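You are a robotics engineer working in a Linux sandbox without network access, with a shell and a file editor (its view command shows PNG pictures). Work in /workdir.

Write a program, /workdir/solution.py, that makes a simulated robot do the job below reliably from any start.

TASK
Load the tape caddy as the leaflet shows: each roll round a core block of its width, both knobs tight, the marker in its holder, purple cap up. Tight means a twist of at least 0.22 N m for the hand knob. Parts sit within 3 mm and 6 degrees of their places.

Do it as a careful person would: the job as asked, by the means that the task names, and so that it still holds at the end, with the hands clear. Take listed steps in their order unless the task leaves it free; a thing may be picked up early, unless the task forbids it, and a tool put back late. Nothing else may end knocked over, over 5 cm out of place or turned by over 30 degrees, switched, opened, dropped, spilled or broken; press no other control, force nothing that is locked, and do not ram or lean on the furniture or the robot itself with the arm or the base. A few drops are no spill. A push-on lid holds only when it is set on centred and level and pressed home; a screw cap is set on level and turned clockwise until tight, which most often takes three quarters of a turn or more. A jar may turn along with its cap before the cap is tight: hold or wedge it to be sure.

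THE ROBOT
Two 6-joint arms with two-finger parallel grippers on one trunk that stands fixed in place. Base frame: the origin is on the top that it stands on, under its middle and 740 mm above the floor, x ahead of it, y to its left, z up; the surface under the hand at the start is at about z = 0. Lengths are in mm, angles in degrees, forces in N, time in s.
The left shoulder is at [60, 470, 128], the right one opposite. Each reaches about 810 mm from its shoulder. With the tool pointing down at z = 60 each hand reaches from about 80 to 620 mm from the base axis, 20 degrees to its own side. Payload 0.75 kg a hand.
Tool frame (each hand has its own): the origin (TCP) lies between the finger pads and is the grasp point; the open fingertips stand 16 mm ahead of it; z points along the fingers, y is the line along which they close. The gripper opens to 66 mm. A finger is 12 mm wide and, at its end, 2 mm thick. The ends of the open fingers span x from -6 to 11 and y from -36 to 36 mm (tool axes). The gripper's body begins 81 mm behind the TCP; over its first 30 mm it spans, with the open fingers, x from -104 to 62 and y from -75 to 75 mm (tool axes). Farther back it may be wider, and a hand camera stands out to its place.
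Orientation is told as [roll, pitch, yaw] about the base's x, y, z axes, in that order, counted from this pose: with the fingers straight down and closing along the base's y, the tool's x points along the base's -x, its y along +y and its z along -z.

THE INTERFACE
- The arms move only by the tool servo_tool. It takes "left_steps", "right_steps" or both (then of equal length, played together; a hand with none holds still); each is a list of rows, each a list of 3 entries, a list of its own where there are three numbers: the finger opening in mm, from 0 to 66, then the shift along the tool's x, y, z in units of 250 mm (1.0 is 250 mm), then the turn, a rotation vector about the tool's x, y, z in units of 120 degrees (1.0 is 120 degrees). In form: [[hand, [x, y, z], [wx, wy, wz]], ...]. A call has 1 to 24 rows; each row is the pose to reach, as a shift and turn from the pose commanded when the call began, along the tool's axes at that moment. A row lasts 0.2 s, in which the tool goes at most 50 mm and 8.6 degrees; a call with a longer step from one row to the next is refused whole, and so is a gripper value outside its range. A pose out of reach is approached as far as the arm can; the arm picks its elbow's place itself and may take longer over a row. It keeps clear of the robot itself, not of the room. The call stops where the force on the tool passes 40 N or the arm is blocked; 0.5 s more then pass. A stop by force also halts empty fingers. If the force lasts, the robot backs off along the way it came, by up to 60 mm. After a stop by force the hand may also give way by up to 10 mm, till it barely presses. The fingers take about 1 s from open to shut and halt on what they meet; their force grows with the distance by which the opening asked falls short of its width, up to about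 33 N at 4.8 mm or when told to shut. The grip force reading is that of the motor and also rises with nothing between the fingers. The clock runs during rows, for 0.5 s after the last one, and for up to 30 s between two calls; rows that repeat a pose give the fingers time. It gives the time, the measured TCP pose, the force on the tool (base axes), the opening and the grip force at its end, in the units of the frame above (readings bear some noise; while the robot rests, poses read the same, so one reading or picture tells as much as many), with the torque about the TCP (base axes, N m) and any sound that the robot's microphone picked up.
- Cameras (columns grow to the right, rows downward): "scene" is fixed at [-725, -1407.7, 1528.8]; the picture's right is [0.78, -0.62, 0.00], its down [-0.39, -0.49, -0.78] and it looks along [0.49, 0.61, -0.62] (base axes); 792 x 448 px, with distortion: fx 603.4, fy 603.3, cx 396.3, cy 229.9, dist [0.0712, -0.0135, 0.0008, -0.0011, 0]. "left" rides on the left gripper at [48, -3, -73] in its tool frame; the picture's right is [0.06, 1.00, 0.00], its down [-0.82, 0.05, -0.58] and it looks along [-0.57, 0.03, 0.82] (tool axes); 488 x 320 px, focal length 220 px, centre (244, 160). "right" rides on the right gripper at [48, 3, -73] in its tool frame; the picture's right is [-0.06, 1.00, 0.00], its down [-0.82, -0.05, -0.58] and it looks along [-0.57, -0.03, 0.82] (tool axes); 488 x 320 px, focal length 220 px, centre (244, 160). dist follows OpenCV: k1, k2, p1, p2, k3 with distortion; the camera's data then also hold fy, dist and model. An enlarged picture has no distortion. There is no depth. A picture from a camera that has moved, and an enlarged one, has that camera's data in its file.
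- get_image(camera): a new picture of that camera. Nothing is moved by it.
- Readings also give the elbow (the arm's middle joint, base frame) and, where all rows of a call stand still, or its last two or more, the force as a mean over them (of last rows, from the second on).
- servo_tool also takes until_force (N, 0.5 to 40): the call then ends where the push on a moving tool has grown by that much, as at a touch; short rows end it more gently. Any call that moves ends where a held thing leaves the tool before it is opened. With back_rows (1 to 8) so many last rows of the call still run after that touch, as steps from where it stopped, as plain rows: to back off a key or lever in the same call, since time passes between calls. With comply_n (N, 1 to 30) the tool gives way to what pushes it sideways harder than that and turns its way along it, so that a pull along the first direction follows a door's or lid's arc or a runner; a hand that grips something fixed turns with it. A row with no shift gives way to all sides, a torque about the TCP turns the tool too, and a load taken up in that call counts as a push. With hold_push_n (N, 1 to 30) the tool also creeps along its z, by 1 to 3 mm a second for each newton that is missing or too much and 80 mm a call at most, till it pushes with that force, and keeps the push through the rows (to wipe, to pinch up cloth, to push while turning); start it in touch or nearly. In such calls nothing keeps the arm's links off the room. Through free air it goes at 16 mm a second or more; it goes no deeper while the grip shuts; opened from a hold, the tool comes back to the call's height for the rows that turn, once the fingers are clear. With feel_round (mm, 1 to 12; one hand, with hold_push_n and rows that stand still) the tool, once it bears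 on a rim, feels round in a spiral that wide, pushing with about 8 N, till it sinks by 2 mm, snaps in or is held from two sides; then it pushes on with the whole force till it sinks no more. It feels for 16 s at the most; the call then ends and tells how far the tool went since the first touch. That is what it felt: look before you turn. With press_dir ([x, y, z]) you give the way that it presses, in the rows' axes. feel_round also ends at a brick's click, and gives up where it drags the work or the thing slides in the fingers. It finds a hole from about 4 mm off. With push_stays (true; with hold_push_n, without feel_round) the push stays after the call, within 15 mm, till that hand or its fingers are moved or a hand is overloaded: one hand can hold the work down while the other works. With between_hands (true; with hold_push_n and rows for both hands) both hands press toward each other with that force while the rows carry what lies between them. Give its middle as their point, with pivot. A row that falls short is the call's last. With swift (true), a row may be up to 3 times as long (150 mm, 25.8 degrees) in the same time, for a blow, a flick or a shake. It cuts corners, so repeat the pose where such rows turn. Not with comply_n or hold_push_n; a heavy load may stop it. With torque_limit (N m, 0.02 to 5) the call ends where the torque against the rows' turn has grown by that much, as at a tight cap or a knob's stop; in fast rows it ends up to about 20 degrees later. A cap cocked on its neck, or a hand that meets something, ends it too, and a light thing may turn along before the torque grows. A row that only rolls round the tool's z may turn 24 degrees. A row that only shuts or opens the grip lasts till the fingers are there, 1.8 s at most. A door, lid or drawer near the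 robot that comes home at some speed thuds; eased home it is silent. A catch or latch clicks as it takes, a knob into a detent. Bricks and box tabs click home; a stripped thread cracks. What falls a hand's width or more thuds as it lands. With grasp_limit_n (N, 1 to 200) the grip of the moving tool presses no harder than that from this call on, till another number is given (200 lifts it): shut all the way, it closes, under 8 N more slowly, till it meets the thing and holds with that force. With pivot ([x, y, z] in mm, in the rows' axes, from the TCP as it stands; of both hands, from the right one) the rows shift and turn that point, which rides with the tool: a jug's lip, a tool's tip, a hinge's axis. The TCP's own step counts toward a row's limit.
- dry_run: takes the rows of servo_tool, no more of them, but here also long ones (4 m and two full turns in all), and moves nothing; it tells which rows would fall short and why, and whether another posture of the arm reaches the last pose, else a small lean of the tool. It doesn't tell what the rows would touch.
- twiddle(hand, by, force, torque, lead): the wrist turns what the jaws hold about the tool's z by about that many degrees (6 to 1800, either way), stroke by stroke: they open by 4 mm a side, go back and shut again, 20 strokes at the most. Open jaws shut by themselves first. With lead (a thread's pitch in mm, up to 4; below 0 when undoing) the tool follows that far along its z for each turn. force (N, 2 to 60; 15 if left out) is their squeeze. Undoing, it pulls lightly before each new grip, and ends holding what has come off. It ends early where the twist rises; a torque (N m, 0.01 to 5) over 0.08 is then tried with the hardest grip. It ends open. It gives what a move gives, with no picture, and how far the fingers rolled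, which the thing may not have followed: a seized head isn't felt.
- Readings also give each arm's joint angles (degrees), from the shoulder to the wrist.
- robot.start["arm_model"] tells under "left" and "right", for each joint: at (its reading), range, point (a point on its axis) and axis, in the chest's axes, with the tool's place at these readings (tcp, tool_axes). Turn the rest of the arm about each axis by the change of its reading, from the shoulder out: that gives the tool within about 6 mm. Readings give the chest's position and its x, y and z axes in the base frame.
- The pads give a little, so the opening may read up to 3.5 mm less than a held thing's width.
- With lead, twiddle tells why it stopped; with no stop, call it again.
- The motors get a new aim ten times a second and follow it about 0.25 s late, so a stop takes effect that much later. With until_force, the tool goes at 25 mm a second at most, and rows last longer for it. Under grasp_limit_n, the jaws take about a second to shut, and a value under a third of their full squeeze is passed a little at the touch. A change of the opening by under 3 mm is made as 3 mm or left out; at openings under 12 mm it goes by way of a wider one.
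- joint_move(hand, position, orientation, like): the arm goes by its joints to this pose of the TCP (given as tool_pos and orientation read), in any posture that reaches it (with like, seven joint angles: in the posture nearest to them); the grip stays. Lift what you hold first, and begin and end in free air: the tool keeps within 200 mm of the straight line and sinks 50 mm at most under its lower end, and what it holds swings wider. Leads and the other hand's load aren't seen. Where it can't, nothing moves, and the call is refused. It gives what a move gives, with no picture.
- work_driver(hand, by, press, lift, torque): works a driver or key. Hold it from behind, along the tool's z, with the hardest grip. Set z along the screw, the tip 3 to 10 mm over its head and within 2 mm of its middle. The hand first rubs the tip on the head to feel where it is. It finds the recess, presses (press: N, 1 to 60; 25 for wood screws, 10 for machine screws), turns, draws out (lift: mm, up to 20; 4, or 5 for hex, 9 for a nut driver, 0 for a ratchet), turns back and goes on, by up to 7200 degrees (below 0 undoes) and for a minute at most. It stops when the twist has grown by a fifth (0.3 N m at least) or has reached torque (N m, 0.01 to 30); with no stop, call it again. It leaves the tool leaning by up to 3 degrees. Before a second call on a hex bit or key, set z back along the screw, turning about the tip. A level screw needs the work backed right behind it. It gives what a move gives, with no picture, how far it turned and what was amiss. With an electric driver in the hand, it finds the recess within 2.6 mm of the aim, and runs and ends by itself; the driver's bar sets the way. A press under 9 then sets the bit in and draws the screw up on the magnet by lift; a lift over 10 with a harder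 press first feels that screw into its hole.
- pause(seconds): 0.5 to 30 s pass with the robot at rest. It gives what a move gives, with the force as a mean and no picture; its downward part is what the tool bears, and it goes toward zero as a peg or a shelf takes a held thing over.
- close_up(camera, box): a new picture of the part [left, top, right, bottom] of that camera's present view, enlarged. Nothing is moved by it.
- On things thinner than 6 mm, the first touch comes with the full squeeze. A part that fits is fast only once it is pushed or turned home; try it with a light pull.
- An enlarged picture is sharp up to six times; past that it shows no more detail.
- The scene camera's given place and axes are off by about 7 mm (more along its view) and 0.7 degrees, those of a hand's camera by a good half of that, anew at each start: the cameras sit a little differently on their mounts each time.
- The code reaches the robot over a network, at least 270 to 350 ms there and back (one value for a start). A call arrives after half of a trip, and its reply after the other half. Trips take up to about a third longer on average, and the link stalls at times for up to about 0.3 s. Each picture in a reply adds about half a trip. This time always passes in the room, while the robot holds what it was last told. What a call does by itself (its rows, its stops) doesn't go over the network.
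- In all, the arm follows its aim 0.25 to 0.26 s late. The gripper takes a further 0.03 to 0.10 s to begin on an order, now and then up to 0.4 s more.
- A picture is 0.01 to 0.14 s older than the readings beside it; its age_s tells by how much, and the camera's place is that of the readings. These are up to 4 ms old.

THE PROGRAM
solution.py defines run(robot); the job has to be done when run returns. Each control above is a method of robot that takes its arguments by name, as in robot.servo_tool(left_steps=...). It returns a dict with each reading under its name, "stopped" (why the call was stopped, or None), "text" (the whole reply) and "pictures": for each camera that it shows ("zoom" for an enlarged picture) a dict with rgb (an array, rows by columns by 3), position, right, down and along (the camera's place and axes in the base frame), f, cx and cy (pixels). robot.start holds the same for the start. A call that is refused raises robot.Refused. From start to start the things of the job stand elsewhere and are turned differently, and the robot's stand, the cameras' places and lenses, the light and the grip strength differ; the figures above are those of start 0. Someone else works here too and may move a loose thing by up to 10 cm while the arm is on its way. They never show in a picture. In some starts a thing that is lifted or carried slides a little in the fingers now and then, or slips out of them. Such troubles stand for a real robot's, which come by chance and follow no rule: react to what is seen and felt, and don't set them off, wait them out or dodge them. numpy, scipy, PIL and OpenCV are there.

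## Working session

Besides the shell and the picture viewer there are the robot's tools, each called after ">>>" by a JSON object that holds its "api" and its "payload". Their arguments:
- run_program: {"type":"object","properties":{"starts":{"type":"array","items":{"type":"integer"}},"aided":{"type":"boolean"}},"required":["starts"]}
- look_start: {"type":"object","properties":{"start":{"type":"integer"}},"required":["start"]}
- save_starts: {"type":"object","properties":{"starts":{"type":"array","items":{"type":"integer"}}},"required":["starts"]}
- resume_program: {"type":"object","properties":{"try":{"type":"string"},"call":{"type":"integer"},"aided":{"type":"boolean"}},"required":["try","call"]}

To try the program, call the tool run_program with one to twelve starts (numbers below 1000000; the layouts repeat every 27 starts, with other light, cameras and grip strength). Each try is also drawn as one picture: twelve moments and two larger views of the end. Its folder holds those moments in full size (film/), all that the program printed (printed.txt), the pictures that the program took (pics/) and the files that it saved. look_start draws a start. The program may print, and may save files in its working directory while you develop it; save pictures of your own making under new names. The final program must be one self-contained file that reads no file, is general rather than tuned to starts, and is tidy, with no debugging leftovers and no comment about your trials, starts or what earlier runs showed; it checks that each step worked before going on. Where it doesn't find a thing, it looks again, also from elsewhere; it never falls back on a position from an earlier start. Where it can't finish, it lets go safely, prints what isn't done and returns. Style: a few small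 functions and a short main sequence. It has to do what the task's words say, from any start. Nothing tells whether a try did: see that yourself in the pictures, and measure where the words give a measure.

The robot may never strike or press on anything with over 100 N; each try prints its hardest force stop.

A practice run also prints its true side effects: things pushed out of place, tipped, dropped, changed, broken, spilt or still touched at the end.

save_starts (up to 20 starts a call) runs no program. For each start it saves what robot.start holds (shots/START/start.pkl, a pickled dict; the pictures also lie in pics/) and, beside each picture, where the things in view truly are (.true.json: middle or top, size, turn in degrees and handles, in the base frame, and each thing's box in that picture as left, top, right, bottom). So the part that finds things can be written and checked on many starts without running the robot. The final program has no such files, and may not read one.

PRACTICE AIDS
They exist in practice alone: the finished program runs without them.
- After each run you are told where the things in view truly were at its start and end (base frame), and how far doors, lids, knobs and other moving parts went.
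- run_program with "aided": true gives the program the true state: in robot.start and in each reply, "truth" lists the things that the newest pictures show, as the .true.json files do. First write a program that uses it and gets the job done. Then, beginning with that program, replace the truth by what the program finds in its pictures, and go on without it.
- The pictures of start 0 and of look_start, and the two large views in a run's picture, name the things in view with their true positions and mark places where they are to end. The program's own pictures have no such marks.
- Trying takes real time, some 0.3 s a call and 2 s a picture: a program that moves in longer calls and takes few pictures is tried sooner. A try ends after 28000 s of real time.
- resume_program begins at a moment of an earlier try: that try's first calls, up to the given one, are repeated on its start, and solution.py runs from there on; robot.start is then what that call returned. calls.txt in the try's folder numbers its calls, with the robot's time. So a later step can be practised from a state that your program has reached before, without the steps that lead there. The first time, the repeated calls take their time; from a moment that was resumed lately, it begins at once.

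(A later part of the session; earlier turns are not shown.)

```bash
cd /workdir && cat src/h_handle.py; cat dev/dbg.py dev/build.py dev/lg.sh dev/sumr.sh dev/off.py dev/d30.py dev/d33.py dev/e16.py; ls runs | tail -20
```

```text
# ---------------------------------------------------------------- handling

# How each kind of part is held: width between the fingers, depth of the fingertips, lean of the hand.
GRASPS = {THICK: (34, 20, 20), THIN: (34, 15, 20), YOKE: (32, 10, 15), KNOB: (32, 14, 0), MARKER: (19, 24, 15),
          **{shape: (shape.radius - 38, 17, 26 if shape is GREEN else 20) for shape in ROLLS}}
GRIP_PLAY = np.array([4, 3, 4, 1.5 * DEG, 5 * DEG, 3 * DEG])
RESTS = (pose(), pose(pitch=90), pose(roll=90), pose(pitch=180))  # each is a quarter turn from the one before
PER_REST = 3000  # what each further quarter turn counts against a hold
SPOTS = ((205, 0), (195, 50), (195, -50), (175, 0), (190, 100), (190, -100))


def spins(shape):
    return [pose(yaw=yaw) for yaw in np.arange(22.5 if shape is KNOB else 0, 360, shape.period or 15)]


def holds(shape, arm, passing):
    """Poses of the tool in a part's frame: those for loading it, or any at all. A roll is taken by its wall."""
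    width, bite, lean = GRASPS[shape]
    along = {YOKE: -38, KNOB: 0}.get(shape, PAD_X)
    aside = -arm.side * (shape.radius - width / 2) if shape in ROLLS else 0
    pads, leans = [pose(along, aside, shape.top - bite / 2)], [lean]
    if passing:
        leans = range(-170, 190, 10) if shape is KNOB else range(-60, 70, 10)
        pads += [pose(along, (width - bite) / 2, shape.top / 2, roll=-90)] if shape.period == 180 else []
    return [spin @ pad @ pose(pitch=-lean) @ DOWN @ pose(z=bite / 2 - 16) for spin, pad, lean in product(spins(shape), pads, leans)]


def width_in(shape, hold):
    return shape.top if abs(hold[2, 1]) > 0.7 else GRASPS[shape][0]


def resting(shape, hold, margin):
    """The first of the RESTS that leaves the hand clear of the table: its number and the tool's pose for it."""
    for number, turn in enumerate(RESTS):
        lying = max((turn @ spin for spin in spins(shape)), key=lambda T: -(T @ hold)[2, 2])
        tool = raised(lying, -apply(lying, shape.cloud)[:, 2].min() if number else 0) @ hold
        if apply(tool, HAND_CORNERS)[:, 2].min() > margin:
            break
    return number, tool


def weighed(scene, arm, part, hold, passing):
    """What speaks against a hold, and the hold drawn back till the fingertips clear the table."""
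    tool, gap = part.pose @ hold, width_in(part.shape, hold) + 20
    if tool[2, 2] > -0.45 or np.linalg.norm(arm.to_wrist(tool @ pose(z=-40))) > SPAN - 20:
        return np.inf, hold
    tips = apply(tool, [(PAD_X + x, y, 16) for x, y in rectangle(6, gap / 2)])
    back = max(0, 1.5 - scene.lowest(tips)) / -tool[2, 2]
    hold, tool = hold @ pose(z=-back), tool @ pose(z=-back)
    way = (tool, tool @ pose(z=-85), raised(tool, 100 if passing else 190))
    if back > 7 or scene.lowest(apply(tool, HAND_CORNERS)) < 8 or not all(map(arm.at_ease, way)):
        return np.inf, hold
    room = scene.clearance(arm, [tool, tool @ pose(z=-30)], gap, part)
    number, put_down = resting(part.shape, hold, 10)
    tilts = tilt_of(tool @ DOWN) ** 2 + tilt_of(put_down @ DOWN) ** 2
    twist = abs(wrapped(yaw_of(tool @ DOWN) - arm.bearing(tool)))
    return (PER_REST * number + tilts / 10 + twist + 10 * back - 25 * min(room, 8) if room > 1 else np.inf), hold


def best_hold(scene, arms, part, passing):
    """The arm and the hold that are best for the part as it lies, or None twice."""
    options = [(*weighed(scene, arm, part, hold, passing), arm) for arm in arms for hold in holds(part.shape, arm, passing)]
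    for _, hold, arm in sorted((option for option in options if option[0] < np.inf), key=lambda option: option[0])[:20]:
        scene.rest(scene.partner(arm))
        if arm.reaches(part.pose @ hold) and arm.reaches(part.pose @ hold @ pose(z=-40)):
            return arm, hold
    return None, None


def turns_further(scene, part, number):
    """Could a part that lies in the rest of this number be taken so as to put it down in a better one?"""
    return any(weighed(scene, arm, part, hold, True)[0] < PER_REST * (number - 0.5)
               for arm in scene.arms for hold in holds(part.shape, arm, True))


def gripping(arm):
    return abs(arm.gap() + 1 - width_in(arm.held.shape, inv(arm.grip))) < 5


def regard(scene, arm):
    """Measure how the part lies in the hand; gives the picture."""
    view, part = arm.look(), arm.held
    slips = [pose(*(way * axis)) for way in (-3, 3) for axis in np.eye(3)] + [pose(pitch=-7), pose(pitch=7)]
    motions = [view.tool @ slip @ inv(view.tool) for slip in slips]
    for _ in range(4):
        match = best_fit(part, [view], scene.others(part), GRIP_PLAY, motions, axes=view.tool[:3, :3])
        if match > 0.78:
            break
    note("regard", part.shape.name, match, twist_to(arm.grip, inv(view.tool) @ part.pose) / spread(1, 1, 1, 1), arm.gap())  #DBG
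    show(view, [part], "regard")  #DBG
    if match < 0.62 or not gripping(arm):
        raise Trouble(f"the {part.shape.name} does not lie in the hand as it should")
    arm.grip = inv(view.tool) @ part.pose
    return view


def approach(scene, arms, part, passing):
    """Bring an open hand over the part, watching that it stays put; gives the arm and its hold, or None twice."""
    for needed in (0.55, 0.45, 0.4, 0.4):
        arm, hold = best_hold(scene, arms, part, passing)
        if arm is None:
            return None, None
        note("pick", arm.name, part.shape.name, (part.pose @ hold)[:3, 3], yaw_of(part.pose @ hold @ DOWN), tilt_of(part.pose @ hold @ DOWN), resting(part.shape, hold, 10)[0])  #DBG
        arm.asked_gap = OPEN
        scene.travel(arm, part.pose @ hold @ pose(z=-85))
        if scene.confirm(arm, part, needed):
            arm.asked_gap = min(width_in(part.shape, hold) + 20, OPEN)
            arm.move(part.pose @ hold @ pose(z=-36), step=20)
            if scene.confirm(arm, part, needed):
                return arm, hold
    raise Trouble(f"the {part.shape.name} could not be made out")


def pick(scene, arms, part, passing):
    """Take the part up with one of the arms; False if none has a hold on it."""
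    arm, hold = approach(scene, arms, part, passing)
    if arm is None:
        return False
    tool = part.pose @ hold
    if arm.feel(tool @ pose(z=-9), within=4) > 9 or arm.feel(tool) > 6:
        raise Trouble(f"the fingers met something on their way to the {part.shape.name}")
    arm.jaws(0)
    note("gap", arm.gap(), arm.read("grip_force"))  #DBG
    arm.held, arm.grip, arm.passing = part, inv(arm.tool()) @ part.pose, passing
    if not gripping(arm):
        raise Trouble(f"the fingers missed the {part.shape.name}")
    arm.lift(95 if part.shape is MARKER else 35)
    regard(scene, arm)
    return True


def tool_for(arm, place, heading):
    """The tool's pose that brings the held part to place, with the hand turned about to heading."""
    turn, period = wrapped(heading - yaw_of(place @ inv(arm.grip) @ DOWN)), arm.held.shape.period
    return place @ pose(yaw=turn - wrapped(turn, period) if period else turn) @ inv(arm.grip)


def release(arm, by):
    arm.held = None
    arm.jaws(arm.gap() + by)
    arm.lift(25)


def set_down(scene, arm):
    """Put the held part, as upright as the hold allows, on a free spot of the table that both arms reach."""
    part = arm.held
    scene.rest(scene.partner(arm))
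    number, tool = resting(part.shape, inv(arm.grip), 0)
    headings = np.array([0, 50, -50, 100, -100, 150]) - 90 * arm.side - yaw_of(tool @ DOWN)
    goals = filter(arm.at_ease, (pose(x, y, 0, heading) @ tool for heading in headings for x, y in SPOTS))
    for goal in sorted(goals, key=lambda goal: -min(scene.clearance(arm, [goal], OPEN), 25)):
        if not arm.reaches(goal) or number and not turns_further(scene, Part(part.shape, goal @ arm.grip), number):
            continue
        note("set_down", arm.name, goal[:3, 3], yaw_of(goal @ DOWN), tilt_of(goal @ DOWN), tilt_of(goal @ arm.grip))  #DBG
        scene.travel(arm, raised(goal, 60))
        arm.move(raised(goal, 25), step=15)
        if arm.feel(raised(goal, -3), within=4.5) < 12:
            part.pose = nudged(goal, twist_to(goal, arm.tool()) * [1, 1, 0, 0, 0, 1]) @ arm.grip
            release(arm, 16)
            return
    raise Trouble(f"there is no free spot for the {part.shape.name}")


def fetch(scene, arm, part):
    """Get the part into this arm's hand, by way of the table if the arm can't take it as it lies."""
    for _ in range(5):
        for hand in scene.arms:
            if hand.held and hand.passing:
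                set_down(scene, hand)
        if arm.held or pick(scene, [arm], part, False):
            return
        if not pick(scene, scene.arms, part, True):
            break
    raise Trouble(f"no hold was found on the {part.shape.name}")


def line_up(scene, arm, spot, heading, entry):
    """Bring the held part to rest at the height entry over its spot on the caddy; gives the tool's pose on that spot."""
    part = arm.held
    hover = raised(spot, entry + 22 if part.shape is MARKER else max(entry + 22, STUD_TOP + 20 - spot[2, 3]))
    aside = pose(70 if part.shape in ROLLS else -35)  # from there the camera sees the stud
    scene.rest(scene.partner(arm))
    scene.travel(arm, tool_for(arm, scene.caddy.pose @ aside @ hover, heading))
    caddy = scene.caddy_in(regard(scene, arm))
    if caddy is None:
        scene.search_caddy(scene.partner(arm))
        raise Trouble("the caddy was not where it had been")
    arm.move(tool_for(arm, caddy @ hover, heading), step=25)
    snap(scene, "before settle")  #DBG
    for _ in range(3):
        arm.settle(tool_for(arm, caddy @ raised(spot, entry), heading))
        regard(scene, arm)
        note("off", twist_to(part.pose, caddy @ raised(spot, entry))[:3])  #DBG
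        if np.linalg.norm(twist_to(part.pose, caddy @ raised(spot, entry))[:2]) < 1.3:
            break
    snap(scene, "settled")  #DBG
    return tool_for(arm, caddy @ spot, heading)


def seated(scene, arm, part, spot):
    """Look at a part that has been let go, if need be from several sides, and tell whether it sits on its spot."""
    views = [arm.look()]
    for turn in (0, 50, None):
        caddy = scene.caddy_in(views[-1])
        place = (scene.caddy.pose if caddy is None else caddy) @ spot
        part.pose = place
        match = fit(part, views, scene.parts, spread(2, 5, 2, 5))
        miss = twist_to(place, part.pose)
        show(views[-1], [part, scene.caddy], "placed")  #DBG
        note("placed", part.shape.name, match, miss / spread(1, 1, 1, 1))  #DBG
        if match > 0.6 and (np.abs(miss) < spread(4, 6, 4, 5)).all():
            play = [1, 1, 0, 0, 0, 0] if part.shape in ROLLS else [0, 0, 0, 0, 0, 1]
            part.pose = nudged(scene.caddy.pose @ spot, miss * play)
            return True
        if turn is not None:
            views.append(scene.look_at(arm, place, turn))
    return False


def insert(scene, arm, part, spot, aim):
    """Lower a part onto its rod or studs, round its block or into its holder."""
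    fetch(scene, arm, part)
    if part.shape is MARKER:
        heading, mouth = arm.bearing(scene.caddy.pose @ spot), HOLDER_TOP
    else:
        heading = yaw_of(scene.caddy.pose) - 90 * arm.side
        mouth = spot[2, 3] + part.shape.top if part.shape in ROLLS else STUD_TOP
    goal = line_up(scene, arm, aim @ spot, heading, mouth + 7 - spot[2, 3])
    palm_room = goal[2, 3] + 81 / -goal[2, 2] - STUD_TOP
    early = max(-3, 4 - palm_room) if part.shape in (THICK, THIN) else -3
    if arm.feel(raised(goal, early), within=4.5) > 14:
        arm.look()  #DBG
        raise Trouble(f"the {part.shape.name} did not go down")
    snap(scene, "lowered")  #DBG
    release(arm, 7)
    arm.move(raised(arm.tool(), max(STUD_TOP + 40 - arm.tool()[2, 3], 20)), step=25)
    if not seated(scene, arm, part, spot):
        raise Trouble(f"the {part.shape.name} does not sit in its place")


# ---------------------------------------------------------------- the knobs

TWIST = 0.3       # N m
KNOB_HOLD = 24.5  # height of the hand over the knob's foot


def holds_fast(arm):
    """Try the held part with a light pull."""
    height = arm.tool()[2, 3]
    for step in range(1, 10):
        arm.rise(4)
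        note("  pull", arm.tool()[2, 3] - height, arm.read("ft_force"))  #DBG
        if arm.read("ft_force")[2] < -9:
            arm.rise(-4 * step)
            return True
        if arm.tool()[2, 3] > height + 8:
            break
    return False


def start_thread(scene, arm, knob, spot):
    """Set the held knob on its stud and give it a first turn under a light push."""
    heading = arm.bearing(scene.caddy.pose @ spot) + 145
    spot = pose(*spot[:2, 3], STUD_TOP, heading + 22.5 - yaw_of(scene.caddy.pose))
    arm.move(raised(line_up(scene, arm, spot, heading, 6), -10), step=3)
    height, track = knob.pose[2, 3], []  #DBG
    for _ in range(3):
        arm.roll(101, 10, torque_limit=TWIST)
        track.append(knob.pose[:3, 3])  #DBG
    wander = np.linalg.norm((track - np.mean(track, axis=0))[:, :2], axis=1).max()  #DBG
    note("thread", height - knob.pose[2, 3], wander, np.ravel(track - (scene.caddy.pose @ spot)[:3, 3]))  #DBG
    if not holds_fast(arm):
        arm.roll(-((heading + 22 - yaw_of(arm.tool() @ DOWN)) % 360), 16)
        raise Trouble("the knob's thread did not take")


def regrip(arm, knob):
    """Let go of the knob, wind the wrist back by whole lobes, look at the knob and take it again."""
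    arm.held = None
    arm.jaws(58)
    back = 45 * round((135 - wrapped(yaw_of(arm.tool() @ DOWN) - arm.bearing(knob.pose))) / 45)
    arm.rise(20)
    arm.roll(-back, abs(back) // 22 + 1)
    arm.rise(-20)
    heading, view = yaw_of(arm.tool() @ DOWN), arm.look()
    knob.pose = pose(*knob.pose[:3, 3], heading + 22.5)
    turns = [knob.pose @ pose(yaw=yaw) @ inv(knob.pose) for yaw in (-15, 15)]
    match = best_fit(knob, [view], [], spread(1.5, 3, 0.1, 8), turns)
    show(view, [knob], "knob")  #DBG
    note("knob", match, knob.pose[:3, 3], (inv(view.tool) @ knob.pose)[:3, 3])  #DBG
    if match < 0.6:
        raise Trouble("the knob is not on its stud")
    hold = pose(*knob.pose[:2, 3], knob.pose[2, 3] + KNOB_HOLD, heading + wrapped(yaw_of(knob.pose) + 22.5 - heading, 45)) @ DOWN
    if (np.abs(twist_to(arm.tool(), hold)) > spread(2.5, 3.5, 3, 10)).any():
        arm.settle(hold, within=1.3)
    arm.jaws(0)


def fasten(scene, arm, knob, spot, aim):
    """Screw a knob down until it stands on the yoke and twice withstands the twist."""
    if arm.held or np.linalg.norm((inv(scene.caddy.pose @ spot) @ knob.pose)[:3, 3] / [5, 5, 12]) > 1:
        fetch(scene, arm, knob)
        start_thread(scene, arm, knob, aim @ spot)
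    else:
        over = pose(*knob.pose[:3, 3], arm.bearing(knob.pose) + 135) @ DOWN
        arm.asked_gap = OPEN
        scene.travel(arm, raised(over, 60))
        arm.settle(raised(over, KNOB_HOLD), within=2)
    for _ in range(14):
        regrip(arm, knob)
        snap(scene, "regripped")  #DBG
        tight = arm.roll(225, 24, torque_limit=TWIST) and arm.roll(24, 12, torque_limit=TWIST)
        if tight and knob.pose[2, 3] < YOKE_TOP + 3.5:
            note("tight", knob.pose[2, 3], [t["centre"] for t in arm.link.robot.log[-1][2].get("truth", []) if "knob" in t["name"]])  #DBG
            release(arm, 24)
            knob.pose = scene.caddy.pose @ spot
            return
    raise Trouble("the knob did not get tight")
# ---- dev only
import pickle, time, traceback
_out=[]; _link=[None]
def note(*a):
    with np.printoptions(precision=2,suppress=True,linewidth=200):
        _out.append(f"[{_link[0].n if _link[0] else 0} {_link[0].t if _link[0] else 0:.0f}] "+' '.join(f'{x:.2f}' if isinstance(x,float) else str(x) for x in a))
class Log:
    def __init__(s,robot):
        s.r=robot; s.log=[]; s.Refused=robot.Refused; s.start=robot.start; s.n=0; s.t=0; s.add('start',{},robot.start); _link[0]=s; s.snaps={}
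    def add(s,n,k,r):
        d={a:b for a,b in r.items() if a not in('pictures',)}
        d['pictures']={c:{a:b for a,b in p.items() if a!='rgb'} for c,p in r.get('pictures',{}).items()}
        s.log.append((n,k,d)); s.elbow=max(vars(s).get('elbow',0),r.get('left_elbow',[0,0,0])[1]); s.t=r.get('t',s.t)
    def __getattr__(s,n):
        def f(**k):
            r=getattr(s.r,n)(**k); s.n+=1; s.add(n,k,r); return r
        return f
def dev_wrap(fn):
    def run(robot):
        rb=Log(robot)
        try: fn(rb)
        except Exception: note(traceback.format_exc()); print(traceback.format_exc()[-600:])
        finally:
            note('max elbow y',rb.elbow)
            pickle.dump(rb.log,open('log.pkl','wb')); pickle.dump(rb.snaps,open('snaps.pkl','wb')); open('out.txt','w').write('\n'.join(_out)+'\n')
    return run
SHAPES={s.name:s for s in LOOSE+[CADDY,TRAY]}
def snap(scene,label):
    L=_link[0]; P=scene.parts
    L.snaps[L.n]=dict(label=label,parts=[(p.shape.name,p.pose.copy()) for p in P],loaded=[P.index(p) for p in scene.loaded],extra={k:v for k,v in vars(scene).items() if isinstance(v,(int,float,str))},
        arms=[dict(errors=a.errors.copy(),asked_gap=a.asked_gap,passing=a.passing,grip=a.grip,held=P.index(a.held) if a.held else None,model=a.model,chest=a.chest) for a in scene.arms])
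    note('SNAP',label)
def restore(robot,run,n):
    s=pickle.load(open(f'/workdir/runs/{run}/snaps.pkl','rb'))[n]
    robot.start=dict(robot.start); robot.start['arm_model']={h:a['model'] for h,a in zip(('left','right'),s['arms'])}; robot.start.setdefault('chest position',s['arms'][0]['chest'])
    robot.log[0][2]['arm_model']=robot.start['arm_model']; robot.n=n; robot.first=n
    scene=Scene(robot); scene.parts=[Part(SHAPES[k],T) for k,T in s['parts']]; scene.caddy=scene.parts[0]; scene.loaded=[scene.parts[i] for i in s['loaded']] if 'loaded' in s else [p for p in scene.parts[3:] if np.linalg.norm(p.pose[:2,3]-scene.caddy.pose[:2,3])<100]
    for a,d in zip(scene.arms,s['arms']):
        a.errors,a.asked_gap,a.grip,a.doubt=d['errors'],d['asked_gap'],d['grip'],2.0; a.passing=d.get('passing',False); a.held=None if d['held'] is None else scene.parts[d['held']]
    return scene
def show(view,parts,label,n=None):
    import os; os.makedirs('ov',exist_ok=True); k=2
    pickle.dump(dict(image=view.image.round().astype(np.uint8),camera=view.camera,tool=view.tool,gap=view.gap,focal=view.focal,centre=view.centre,fingers=view.fingers,parts=[(p.shape.name,p.pose) for p in parts]),open(f'ov/{_link[0].n:04d}_{label}.pkl','wb'))
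    im=cv2.resize(np.clip(view.image[:,:,::-1],0,255).astype(np.uint8),None,fx=k,fy=k,interpolation=cv2.INTER_CUBIC)
    for p in parts[:n]:
        X=view.edges(p,parts)[0]
        for u in view.project(X)[0]: cv2.circle(im,(int((u[0]+.5)*k),int((u[1]+.5)*k)),1,(255,0,255),-1)
    cv2.imwrite(f'ov/{_link[0].n:04d}_{label}.jpg',im)
def brief(r): return ' | '.join(l for l in r['text'].split('\n') if not l.startswith(('left_','chest','right_')))
def go_on(scene):
    try:
        for step in LEAFLET[len(scene.loaded):]:
            snap(scene,f"step {len(scene.loaded)}"); load(scene,*step)
    except Trouble as t: note('GAVE UP',t); print(t)
    withdraw(scene)
# build.py [final | experiment.py]
import sys,glob
src=''.join(open(f).read() for f in sorted(glob.glob('/workdir/src/*.py')))
if sys.argv[1:]==['final']:
    src=''.join(l for l in src.splitlines(True) if '#DBG' not in l)
else:
    src+=open('/workdir/dev/dbg.py').read()+''.join(open(f).read() for f in sys.argv[1:])+'\nrun=dev_wrap(run)\n'
compile(src,'solution.py','exec'); open('/workdir/solution.py','w').write(src.rstrip()+'\n')
#!/bin/bash
# lg.sh run [from-pattern] : condensed log
sed -n "/${2:-caddy \[}/,\$p" /workdir/runs/$1/out.txt | grep -v -E '^\[[0-9 ]*\] (found|SNAP (bef|sett|low)|confirm .* 0\.[789][0-9] |gap )' | sed -E 's/ +/ /g; s/\[ /[/g' | cut -c1-160
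#!/bin/bash
# sumr.sh run... : placements, troubles with context
for r in "$@"; do echo "=== $r"; f=/workdir/runs/$r/out.txt
grep -E "placed|thread|pull|tight|max elbow|TROUBLE|GAVE|Trace|locate|search_caddy|stopped.*(limit|left the|block)" $f | grep -v -E "placed (thi|yoke).* 0\.(8|9)" | sed -E 's/ +/ /g; s/\[ /[/g' | cut -c1-125; done
# offline helpers: rebuild Views from logged runs
import sys,os,glob,json,pickle,types
import numpy as np, cv2
sys.path.insert(0,'/workdir/dev'); from mont import mont
np.set_printoptions(precision=2,suppress=True,linewidth=190)
def load(parts=None):
    m=types.ModuleType('sol'); src=''.join(open(f).read() for f in sorted(glob.glob('/workdir/src/*.py')))
    m.note=lambda *a:None; open('/workdir/tmp/_sol.py','w').write(src); exec(compile(src,'/workdir/tmp/_sol.py','exec'),m.__dict__); return m
def loadpic(path):
    d=json.load(open(path[:-4]+'.json')); d={k:(np.array(v) if isinstance(v,list) else v) for k,v in d.items()}
    d['rgb']=cv2.imread(path)[:,:,::-1].copy(); return d
class Fake:
    def __init__(s,start): s.start=start; s.last=start; s.Refused=Exception
def views(S,run):
    log=pickle.load(open(run+'/log.pkl','rb')); fs=[f for f in sorted(glob.glob(run+'/pics/*.png'),key=lambda f:int(os.path.basename(f).split('_')[0])) if '/000_' not in f]
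    link=S.Link(Fake(log[0][2])); arms={h:S.Arm(link,h) for h in('left','right')}; out=[];k=0
    for i,(n,kw,r) in enumerate(log):
        if 'left_tool_pos' in r: link.state=r
        if n in('get_image','close_up'):
            if kw['camera']!='scene':
                v=S.View(arms[kw['camera']],loadpic(fs[k])); v.file=fs[k]; v.i=i; v.truth=r.get('truth'); out.append(v)
            k+=1
    return log,arms,out
def draw(S,v,parts,k=2,col=(0,255,0),fingers=False):
    im=cv2.resize(np.clip(v.image[:,:,::-1],0,255).astype(np.uint8),None,fx=k,fy=k,interpolation=cv2.INTER_CUBIC)
    for p in parts:
        X=v.edges(p,parts)[0]
        for u in v.project(X)[0]: cv2.circle(im,(int((u[0]+.5)*k),int((u[1]+.5)*k)),1,col,-1)
    if fingers:
        for s in(-1,1):
            for xs in(-1,1):
                for ys in(0,1):
                    u=v.project(S.apply(v.tool,[(xs*h,s*(v.gap/2+ys*t),z) for z,h,t in S.FINGER]))[0]
                    cv2.polylines(im,[np.clip((u+.5)*k,-3000,3000).astype(np.int32)],False,(0,255,255),1)
    return im
def ov(S,path):
    d=pickle.load(open(path,'rb')); v=S.View.__new__(S.View); vars(v).update(d); v.image=d['image'].astype(np.float32); v.blind=np.zeros(v.image.shape[:2],np.uint8)
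    sh={s.name:s for s in S.LOOSE+[S.CADDY,S.TRAY]}
    return v,[S.Part(sh[n],T) for n,T in d['parts']]
from off import *
run,a,b,h=sys.argv[1],int(sys.argv[2]),int(sys.argv[3]),sys.argv[4]
log=pickle.load(open('/workdir/runs/'+run+'/log.pkl','rb'))
n0=int(sys.argv[5]) if len(sys.argv)>5 else 0
for i,(n,k,r) in enumerate(log):
    if a<=i+n0<=b:
        tr=[(t['centre'],t.get('tilt')) for t in r.get('truth',[]) if ('knob' in t['name'] and t['centre'][2]>100) or 'caddy' in t['name']]
        print(i+n0,n,r.get(h+'_tool_pos'),r.get(h+'_ft_force'),tr)
from off import *
import re
for run in sys.argv[1:]:
    log=pickle.load(open('/workdir/runs/'+run+'/log.pkl','rb')); snaps=pickle.load(open('/workdir/runs/'+run+'/snaps.pkl','rb'))
    n0=min(snaps)-1 if False else 0
    for n,s in sorted(snaps.items()):
        if s['label'] in('settled','lowered'):
            a=[a for a in s['arms'] if a['held'] is not None][0]; name,T=s['parts'][a['held']]; C=s['parts'][0][1]
            out=[]
            for m in ((n,) if s['label']=='settled' else (n,n+1,n+3)):
                tr=log[m][2].get('truth',[]); cad=[t for t in tr if t['name']=='caddy base']
                cand=[t for t in tr if name.split()[-1][:4] in t['name'] and name.split()[0] in t['name']]
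                if not cad or not cand: out.append(None); continue
                t=min(cand,key=lambda t:np.linalg.norm(np.array(t['centre'])-T[:3,3]))
                yaw=np.arctan2(C[1,0],C[0,0]); R=np.array([[np.cos(yaw),np.sin(yaw)],[-np.sin(yaw),np.cos(yaw)]])
                out.append((R@(np.array(t['centre'][:2])-cad[0]['centre'][:2]),t['tilt']))
            rel=(np.linalg.inv(C)@T)[:2,3]; spot=np.array([18.1 if rel[0]>0 else -58,75*np.round(rel[1]/75)])
            print(run,n,s['label'],name,'believed',rel-spot,'true',*[None if o is None else f'{o[0]-spot} t{o[1]}' for o in out])
def run(robot):
    scene=restore(robot,'025_start8',511); L,R=scene.arms; L.lift(25); regard(scene,L); knob=L.held
    for aim in ((-3,-2),(0,0),(0,0),(0,0)):
        try: fasten(scene,L,knob,pose(*LEFT_ROD,YOKE_TOP,90),pose(*aim)); scene.loaded.append(knob); break
        except Trouble as t: note('TROUBLE',t); recover(scene,knob)
    go_on(scene)
020_start3
021_start3
021_start4
021_start5
021_start6
022_start3
022_start4
022_start5
022_start6
023_start5
024_start5
025_start3
025_start8
026_start8
027_start8
028_start8
029_start4
029_start6
029_start7
029_start9
```

```bash
cd /workdir && dev/lg.sh 029_start6 "step 11" | head -150
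```

```text
[447 758] SNAP step 11
[449 758] pick right hand knob [150.85 -281.07 22.68] 70.23 0.00 0
[454 769] feel [-0.5 0.63 -0.57 -0.06 -0.17 0.24] [-0.2, 0.8, 3.0]
[455 771] feel [-0.69 -0.4 0.67 0.2 -0.33 -0.11] [-0.1, -0.2, 2.8]
[458 774] regard hand knob 0.82 [-1.03 0.44 0.28 -0.43 0.8 0.18] 30.80
[459 774] set_down right [205.49 -1.69 21.3 ] 90.00 0.53 0.00
[462 782] feel [-0.25 -0.97 -2.39 -0.24 0.19 -0.03] [0.9, 0.5, 4.9]
[468 791] pick left hand knob [205.25 0.97 23. ] -90.27 0.00 0
[473 800] feel [-1.69 0.59 -2.26 0.17 -0.21 -0.02] [0.8, -1.3, 1.5]
[474 801] feel [-1.01 -0.37 1.09 0.1 -0.26 -0.08] [0.5, -1.7, 2.1]
[477 805] regard hand knob 0.92 [-0.69 0.42 0.88 0.65 -0.48 1. ] 30.80
[480 813] regard hand knob 0.86 [0.43 0.19 0.09 -0.46 -0.07 0.1 ] 30.80
[480 813] caddy_in 0.92 [-0.19 2.12 0.31 -0.32 -0.09 -0.28]
[480 813] caddy_in 0.91 [-0.18 0.18 0.24 -0.33 -0.05 -0.15]
[483 820] settle [1.2 -0.64 -0.7 0.22 -0.03 0.1 ]
[484 823] settle [-0.8 -0.01 1.1 -0.04 -0.15 -0.35]
[485 825] settle [-0.64 0.81 0.97 0.02 -0.06 0.16]
[486 828] settle [0.28 -1.01 1.02 -0.09 0.16 0.11]
[487 830] settle [0.97 0.63 -0.01 0.04 -0.04 -0.13]
[488 832] settle [-0.72 -0.46 -0.63 -0.08 0.04 0.05]
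[490 835] regard hand knob 0.90 [-0.12 -0.2 -0.07 0.14 0.18 -0.22] 30.80
[490 835] off [-0.44 -0.92 -0.28]
[494 846] thread 0.97 0.48 [0.87 0.2 -2.5 0.2 -0.06 -2.42 0.11 0.59 -3.08]
[495 848] pull 0.08 [-5.4, 5.4, -13.7]
[501 858] knob 0.93 [417.33 80.54 140.27] [-2.75 -2.53 18.52]
[503 864] settle [0.4 -0.12 0.55 -0.29 -0.21 -0.01]
[504 865] SNAP regripped
[510 880] knob 0.90 [415.18 81.77 139.37] [-0.29 -0.61 27.97]
[511 882] SNAP regripped
[517 896] knob 0.91 [414.9 81.94 139.01] [-0.59 -0.06 26.13]
[518 898] SNAP regripped
[524 912] knob 0.89 [414.91 82.01 137.98] [-0.45 -0.55 27.13]
[525 915] SNAP regripped
[531 930] knob 0.89 [414.17 82.66 137.32] [-1.15 -0.48 30.97]
[533 935] settle [0.59 0.72 0.53 0.03 0.02 -0.04]
[534 936] SNAP regripped
[540 950] knob 0.89 [414.14 82.22 136.84] [-0.92 -0.63 27.1 ]
[541 953] SNAP regripped
[547 967] knob 0.93 [413.63 82.77 135.65] [-1.45 0.61 31.51]
[549 972] settle [-0.78 0.75 0.39 -0.12 -0.01 -0. ]
[550 974] SNAP regripped
[556 989] knob 0.91 [413.39 82.77 134.68] [-1.21 -0.82 25.04]
[557 991] SNAP regripped
[563 1005] knob 0.93 [413.02 83.1 133.84] [-1.19 -0.87 26.46]
[564 1007] SNAP regripped
[565 1010] stopped left stopped in row 6 (left hand): the torque grew by the amount asked; the commanded pose is now the measured one [412.22 82.46 160.04] [5.1
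[566 1011] stopped left stopped in row 5 (left hand): the torque grew by the amount asked; the commanded pose is now the measured one [412.37 82.53 159.98] [4.1
[566 1011] tight 133.84 [[409.0, 81.0, 145.0], [285.0, -378.0, 17.0]]
[568 1014] SNAP step 12
[571 1018] pick right hand knob [289.69 -378.53 28.63] 27.15 0.00 0
[576 1025] feel [-2.01 0.13 -2.84 -0.01 -0.09 -0.12] [-0.1, -0.2, 3.0]
[577 1027] feel [-0.28 -0.32 -0.37 -0.16 0.31 0.31] [0.6, 0.2, 2.2]
[580 1030] regard hand knob 0.85 [-3.08 0.53 -3.3 -0.44 -21.99 -0.05] 30.80
[582 1036] regard hand knob 0.88 [0.23 0.58 -0.15 -0.13 -0.25 0.86] 30.80
[582 1036] caddy_in 0.68 [-4.11 0.32 0.69 -0.04 -0.06 1.44]
[582 1036] caddy_in 0.74 [0.57 -0.48 0.87 -0.27 -0.05 0.38]
[585 1045] settle [0. 0.53 -0.52 -0.05 0.2 0.09]
[586 1045] regard hand knob 0.91 [1.21 -0.29 -2.09 -0.56 0.25 -0.31] 30.80
[586 1045] off [-0.31 0.15 -2.93]
[590 1056] thread 8.13 4.71 [4.2 -4.69 4.71 -0.15 1.47 -1.06 0.89 1.03 -2.66]
[591 1057] pull -0.02 [-3.2, -5.7, 2.6]
[592 1058] pull 0.05 [-2.9, -4.6, -2.2]
[593 1060] pull 1.15 [-1.0, -4.8, -2.3]
[594 1061] pull 2.81 [-2.1, -3.0, -2.2]
[595 1062] pull 7.00 [-4.1, -5.6, -3.2]
[596 1063] pull 11.61 [-3.2, -4.9, -2.4]
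[597 1067] TROUBLE the knob's thread did not take
[597 1067] SNAP trouble
[599 1069] regard hand knob 0.83 [-1.28 0.82 -0.97 1.93 -1.28 -7.69] 33.20
[601 1072] regard hand knob 0.79 [0.37 -0.89 -0.37 1.14 0.1 2.01] 33.20
[601 1072] caddy_in 0.69 [-2.58 2.23 0.35 0.44 0.13 0.03]
[601 1072] caddy_in 0.72 [-0.18 0. 0.25 0.62 0.44 0.03]
[604 1080] settle [0.22 -0.09 0.11 -0.18 0.14 -0.17]
[605 1080] regard hand knob 0.78 [1.47 -0.82 -3.76 -0.37 0.64 2.62] 33.20
[605 1080] off [0.37 -0.89 -3.95]
[608 1088] stopped right stopped in row 5 (right hand): the torque grew by the amount asked; the commanded pose is now the measured one [407.26 -82.83 154.71] [
[609 1091] thread 0.37 4.71 [8.92 -8.02 1.74 7.03 -14.76 1.19 3.61 -13.45 1.92]
[610 1092] pull 0.98 [-2.9, -3.5, -2.9]
[611 1094] pull 3.47 [-2.5, -3.6, -2.6]
[612 1095] pull 6.76 [-2.0, -2.3, -2.5]
[613 1096] pull 10.08 [-2.5, -1.2, -3.1]
[614 1100] TROUBLE the knob's thread did not take
[614 1100] SNAP trouble
[616 1102] regard hand knob 0.88 [-1.32 0.8 0.07 -0.07 -1.2 2.76] 30.60
[618 1104] regard hand knob 0.89 [-0.5 -0.38 0.47 0.63 -0.67 1.09] 30.60
[618 1104] caddy_in 0.66 [0.91 0.2 0.36 0.94 -0.2 0.01]
[618 1104] caddy_in 0.74 [0.19 0.43 0.23 1.42 -0.02 0.04]
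[621 1112] settle [-0.67 1.16 -0.58 0.17 -0.08 0.07]
[622 1115] settle [-0.3 -1.3 -0.21 -0.09 0.16 0.18]
[623 1117] settle [0.25 -0.46 -0.39 -0.09 -0.15 -0.25]
[624 1117] regard hand knob 0.91 [0.24 -0.18 -0.81 0.47 0.18 -0.49] 30.60
[624 1117] off [0.43 -0.66 -1.21]
[626 1122] stopped right stopped in row 5 (right hand): the torque grew by the amount asked; the commanded pose is now the measured one [403.4 -69.08 151.52] [-
[627 1123] stopped right stopped in row 3 (right hand): the torque grew by the amount asked; the commanded pose is now the measured one [403.67 -68.82 152.28] [
[628 1124] stopped right stopped in row 3 (right hand): the torque grew by the amount asked; the commanded pose is now the measured one [403.74 -68.62 152.47] [
[628 1124] thread 0.33 0.46 [-0.44 -0.34 -2.13 -0.07 0.06 -1.32 0.08 0.33 -1.09]
[629 1125] pull 0.10 [-0.3, -2.7, -8.1]
[630 1127] pull 0.28 [1.1, -0.7, -11.5]
[636 1135] knob 0.93 [406.9 -69.65 142.34] [-0.66 3.66 10.97]
[638 1141] settle [-0.32 -0.46 5.94 0.25 -0.1 -0.25]
[639 1144] settle [-0.72 -0.19 -4.52 -0.39 -0.15 0.12]
[640 1146] settle [1.4 -0.79 0.04 -0.04 0.07 0.08]
[641 1148] settle [0.17 0.54 -0.23 -0.15 -0. 0.18]
[642 1150] SNAP regripped
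[648 1164] knob 0.91 [407.1 -70.41 140.71] [1.28 1.69 19.05]
[650 1170] settle [-0.34 1.7 -0.55 0.34 -0.22 -0.3 ]
[651 1172] settle [1.08 -0.51 -0.59 -0.31 0.14 0.19]
[652 1174] SNAP regripped
[658 1188] knob 0.93 [405.89 -71.47 140.15] [0.67 1.32 26.24]
[659 1190] SNAP regripped
[665 1205] knob 0.90 [405.41 -71.28 139.67] [-0.43 1.99 26.13]
[666 1207] SNAP regripped
[672 1221] knob 0.91 [405.29 -71.54 138.47] [0.4 1.5 28.25]
[674 1227] settle [-0.14 -1.94 -1.49 -0.15 -0.2 0.1 ]
[675 1229] settle [0.34 1.4 0.57 -0.07 0.09 -0.04]
[676 1232] settle [-0.36 0.38 0.04 0.06 0.26 0.06]
[677 1233] SNAP regripped
[683 1248] knob 0.87 [404.9 -72.13 137.71] [2. -0.1 25.37]
[684 1250] SNAP regripped
[690 1264] knob 0.91 [402.19 -73.74 137.04] [-0.76 1.56 28.64]
[692 1270] settle [-0.57 0.31 -0.07 0.14 0.04 -0.14]
[693 1271] SNAP regripped
[699 1286] knob 0.92 [401.74 -73.72 136.22] [0.41 1.09 25.99]
[700 1288] SNAP regripped
[706 1302] knob 0.91 [401.64 -73.75 135.55] [0.41 1.08 26.46]
[707 1304] SNAP regripped
[713 1319] knob 0.90 [401.73 -74.15 134.66] [0.54 1.5 29.66]
[715 1324] settle [-0.25 0.52 -0.88 -0.11 0.1 -0.19]
[716 1326] SNAP regripped
[717 1329] stopped right stopped in row 12 (right hand): the torque grew by the amount asked; the commanded pose is now the measured on [400.96 -73.48 160.11] [
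[718 1331] stopped right stopped in row 5 (right hand): the torque grew by the amount asked; the commanded pose is now the measured one [400.97 -73.46 160.04] [
[718 1331] tight 134.66 [[407.0, 75.0, 145.0], [397.0, -74.0, 145.0]]
[720 1334] SNAP step 13
[722 1334] pick right marker [513.76 -378.63 115.78] 15.00 14.99 0
[724 1338] confirm marker 0.69 [0.31 -1.72 -0.05 0. -0. 0. ]
[727 1344] feel [-0.71 1.32 0.45 0.02 0.42 0.14] [1.2, 0.6, 2.6]
[728 1345] feel [1.4 -0.1 3.05 0.22 -0.86 0.01] [-3.4, -1.9, 1.0]
[731 1350] regard marker 0.77 [-0.99 0.3 -0.63 0.5 -0.98 -0.13] 18.30
[735 1358] regard marker 0.81 [0.06 -0.37 0.18 0.02 -0.02 -0.01] 18.30
[735 1358] caddy_in 0.59 [-3.01 -4. 0.35 0.22 -0.52 -1.48]
[744 1373] search_caddy [0.79 0.31 0.77 0.17]
[744 1373] TROUBLE the caddy was not where it had been
[744 1373] SNAP trouble
[746 1384] regard marker 0.81 [-0.5 0.41 0.23 -0.12 -0.02 0.03] 18.30
[749 1391] regard marker 0.78 [0.13 0.09 -0.08 -0.06 -0.02 0.02] 18.30
[749 1391] caddy_in 0.72 [-1.05 -0.55 0.79 -0.16 -0.58 -0.54]
[749 1391] caddy_in 0.73 [-1.6 -0.37 1.67 -0.21 -0.13 -0.22]
[752 1398] settle [0.64 1.73 -0.39 0.21 0.02 0.08]
[753 1401] settle [0.41 1.03 3.52 0.16 -0.06 0.15]
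[754 1403] settle [-0.69 -0.69 -0.8 -0.1 0.09 0.16]
```

```bash
cd /workdir && dev/lg.sh 029_start9 "step 3" | head -70
```

```text
[161 282] SNAP step 3
[163 282] pick left green tape [281.79 321.64 29.04] -30.35 0.03 0
[168 293] feel [0.3 0.86 0.35 0.12 0.1 0.07] [0.6, -0.8, 1.8]
[169 294] feel [-0.54 -0.46 -0.47 0.16 0.05 0.25] [-0.1, 0.6, 3.2]
[172 298] regard green tape 0.95 [-0.8 0.71 -1.42 -1.38 -2.44 0. ] 14.00
[173 298] set_down left [160.63 -2.03 21.95] -90.00 3.00 0.00
[176 306] feel [-0.56 1.12 -4.02 0.62 0.16 0.31] [0.1, -1.4, 4.7]
[182 314] pick right green tape [162.08 9.82 22.74] 74.58 26.00 0
[185 319] confirm green tape 0.63 [-1.49 0.61 0.5 -0.02 0.01 -0. ]
[187 321] confirm green tape 0.47 [-0.69 -0.43 0.48 0. 0.02 -0. ]
[198 341] cand [206.08 -2.76 0. ] 0.80142
[198 341] cand [202.08 5.24 0. ] 0.6966199
[198 341] cand [214.08 1.24 0. ] 0.6585047
[198 341] cand [198.08 -2.76 8. ] 0.6381965
[198 341] cand [206.08 1.24 16. ] 0.6340392
[198 341] cand [210.08 9.24 0. ] 0.6260383
[198 341] cand [202.08 -10.76 0. ] 0.5905718
[198 341] cand [214.08 -2.76 16. ] 0.5827911
[198 341] cand [198.08 5.24 16. ] 0.57777005
[198 341] cand [194.08 9.24 0. ] 0.5717114
[198 341] cand [218.08 -6.76 0. ] 0.5623708
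[198 341] cand [210.08 -10.76 8. ] 0.55736285
[198 341] SNAP locate 3 4
[200 341] pick right green tape [162.09 10.28 23.35] 74.57 26.00 0
[205 355] feel [-0.42 0. -1.42 -0.13 0.34 0.36] [-0.9, -4.8, 0.9]
[206 357] feel [1.29 -0.72 0.31 -0.17 0.11 -0.19] [-1.7, -5.3, 1.5]
[209 360] regard green tape 0.88 [-1.53 2.98 -0.14 -0.07 0.05 0.04] 14.40
[212 366] regard green tape 0.89 [-0.45 -0.62 -0.23 0.15 -0.18 -0.07] 14.40
[212 366] caddy_in 0.82 [-0.18 -1.88 -0.28 -0.02 0.07 -0.32]
[212 366] caddy_in 0.82 [-0.03 -0.02 -0.4 0.1 0.08 -0.01]
[215 374] settle [-0.66 1.22 0.81 0.35 -0.06 -0.03]
[216 376] settle [1.73 -1.74 0.33 -0.17 0.01 0.09]
[217 379] settle [0.81 2.88 2.66 0.57 -0.49 0.04]
[218 381] settle [1.71 0.02 1.52 0.04 -0.09 -0.25]
[219 384] settle [0.36 0.78 -0.59 0.03 0.03 0.31]
[220 386] settle [1.17 0.02 0.72 0.15 -0.15 0.02]
[222 389] regard green tape 0.90 [-0.15 0.6 -0.5 0.32 -0.25 -0.16] 14.40
[222 389] off [0.85 -0.88 0.12]
[223 392] stopped right stopped in row 7 (right hand): the force on the tool changed by as much as was asked; the commanded pose now l [379.33 -86.22 63.22] [-0
[223 392] feel [-2.62 -5.37 -27.24 -1.45 1.25 -0.46] [-0.2, 0.4, 2.3]
[224 394] stopped right stopped in row 6 (right hand): the force on the tool changed by as much as was asked; the commanded pose now l [378.34 -85.8 62.6 ] [-2.
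[224 394] feel [-1.62 -5.79 -26.62 -1.77 1.37 -0.89] [-2.5, -0.9, 1.7]
[225 394] TROUBLE the green tape did not go down
[225 394] SNAP trouble
[227 396] regard green tape 0.89 [-0.45 -0.42 -0.82 1.56 1.89 -0.72] 14.40
[231 401] regard green tape 0.89 [0.63 0.06 -0.32 -0.26 0.26 0.15] 14.40
[231 401] caddy_in 0.83 [-0.11 -0.11 -0.38 0.06 0.05 0. ]
[231 401] caddy_in 0.83 [-0.04 0.02 -0.41 0.05 0.06 0. ]
[234 409] settle [0.84 0.24 0.7 0.05 0.08 -0.12]
[235 411] settle [1.25 0.57 2.29 0.16 -0.26 0.09]
[236 414] settle [0.22 0.83 0.1 0.06 -0.09 0.09]
[237 416] settle [1.13 0.78 2.68 0.36 -0.24 0.09]
[238 418] settle [0.28 0.35 0.29 0.26 0. -0.25]
[239 418] regard green tape 0.90 [-0.42 -0.14 0.16 0.33 -0.51 -0.2 ] 14.40
[239 418] off [0.21 -0.19 0.27]
[240 421] stopped right stopped in row 6 (right hand): the force on the tool changed by as much as was asked; the commanded pose now l [377.56 -89.24 63.95] [-1
[240 421] feel [-0.74 -3.24 -27.55 -0.74 0.79 -0.53] [-1.4, -0.3, 1.4]
[241 423] stopped right stopped in row 6 (right hand): the force on the tool changed by as much as was asked; the commanded pose now l [376.96 -88.63 62.93] [-3
[241 423] feel [-0.15 -3.85 -26.53 -1.07 1.02 -0.51] [-3.7, -1.9, 0.8]
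[242 423] TROUBLE the green tape did not go down
[242 423] SNAP trouble
[244 425] regard green tape 0.88 [-0.29 0.21 -0.75 0.52 1.08 -0.22] 14.40
[248 431] regard green tape 0.88 [0.56 -0.26 0.46 -0.38 -0.1 0.2 ] 14.40
[248 431] caddy_in 0.86 [0.18 -0.36 -0.42 -0.03 0.13 -0.11]
[248 431] caddy_in 0.86 [0.02 -0.03 -0.42 -0.03 0.13 -0. ]
[251 438] settle [-0.54 0.24 -2.31 -0.17 0.29 -0.3 ]
[252 438] regard green tape 0.86 [-0.27 0.32 0.51 -0.15 -0.54 0.05] 14.40
[252 438] off [-0.23 -0.49 -2.24]
[253 442] feel [1.87 -1.1 -2.69 -0.11 -0.02 -0.26] [-1.1, -1.9, 4.3]
[257 447] caddy_in 0.82 [1.24 0.8 0.09 0.06 0.12 0.85]
```

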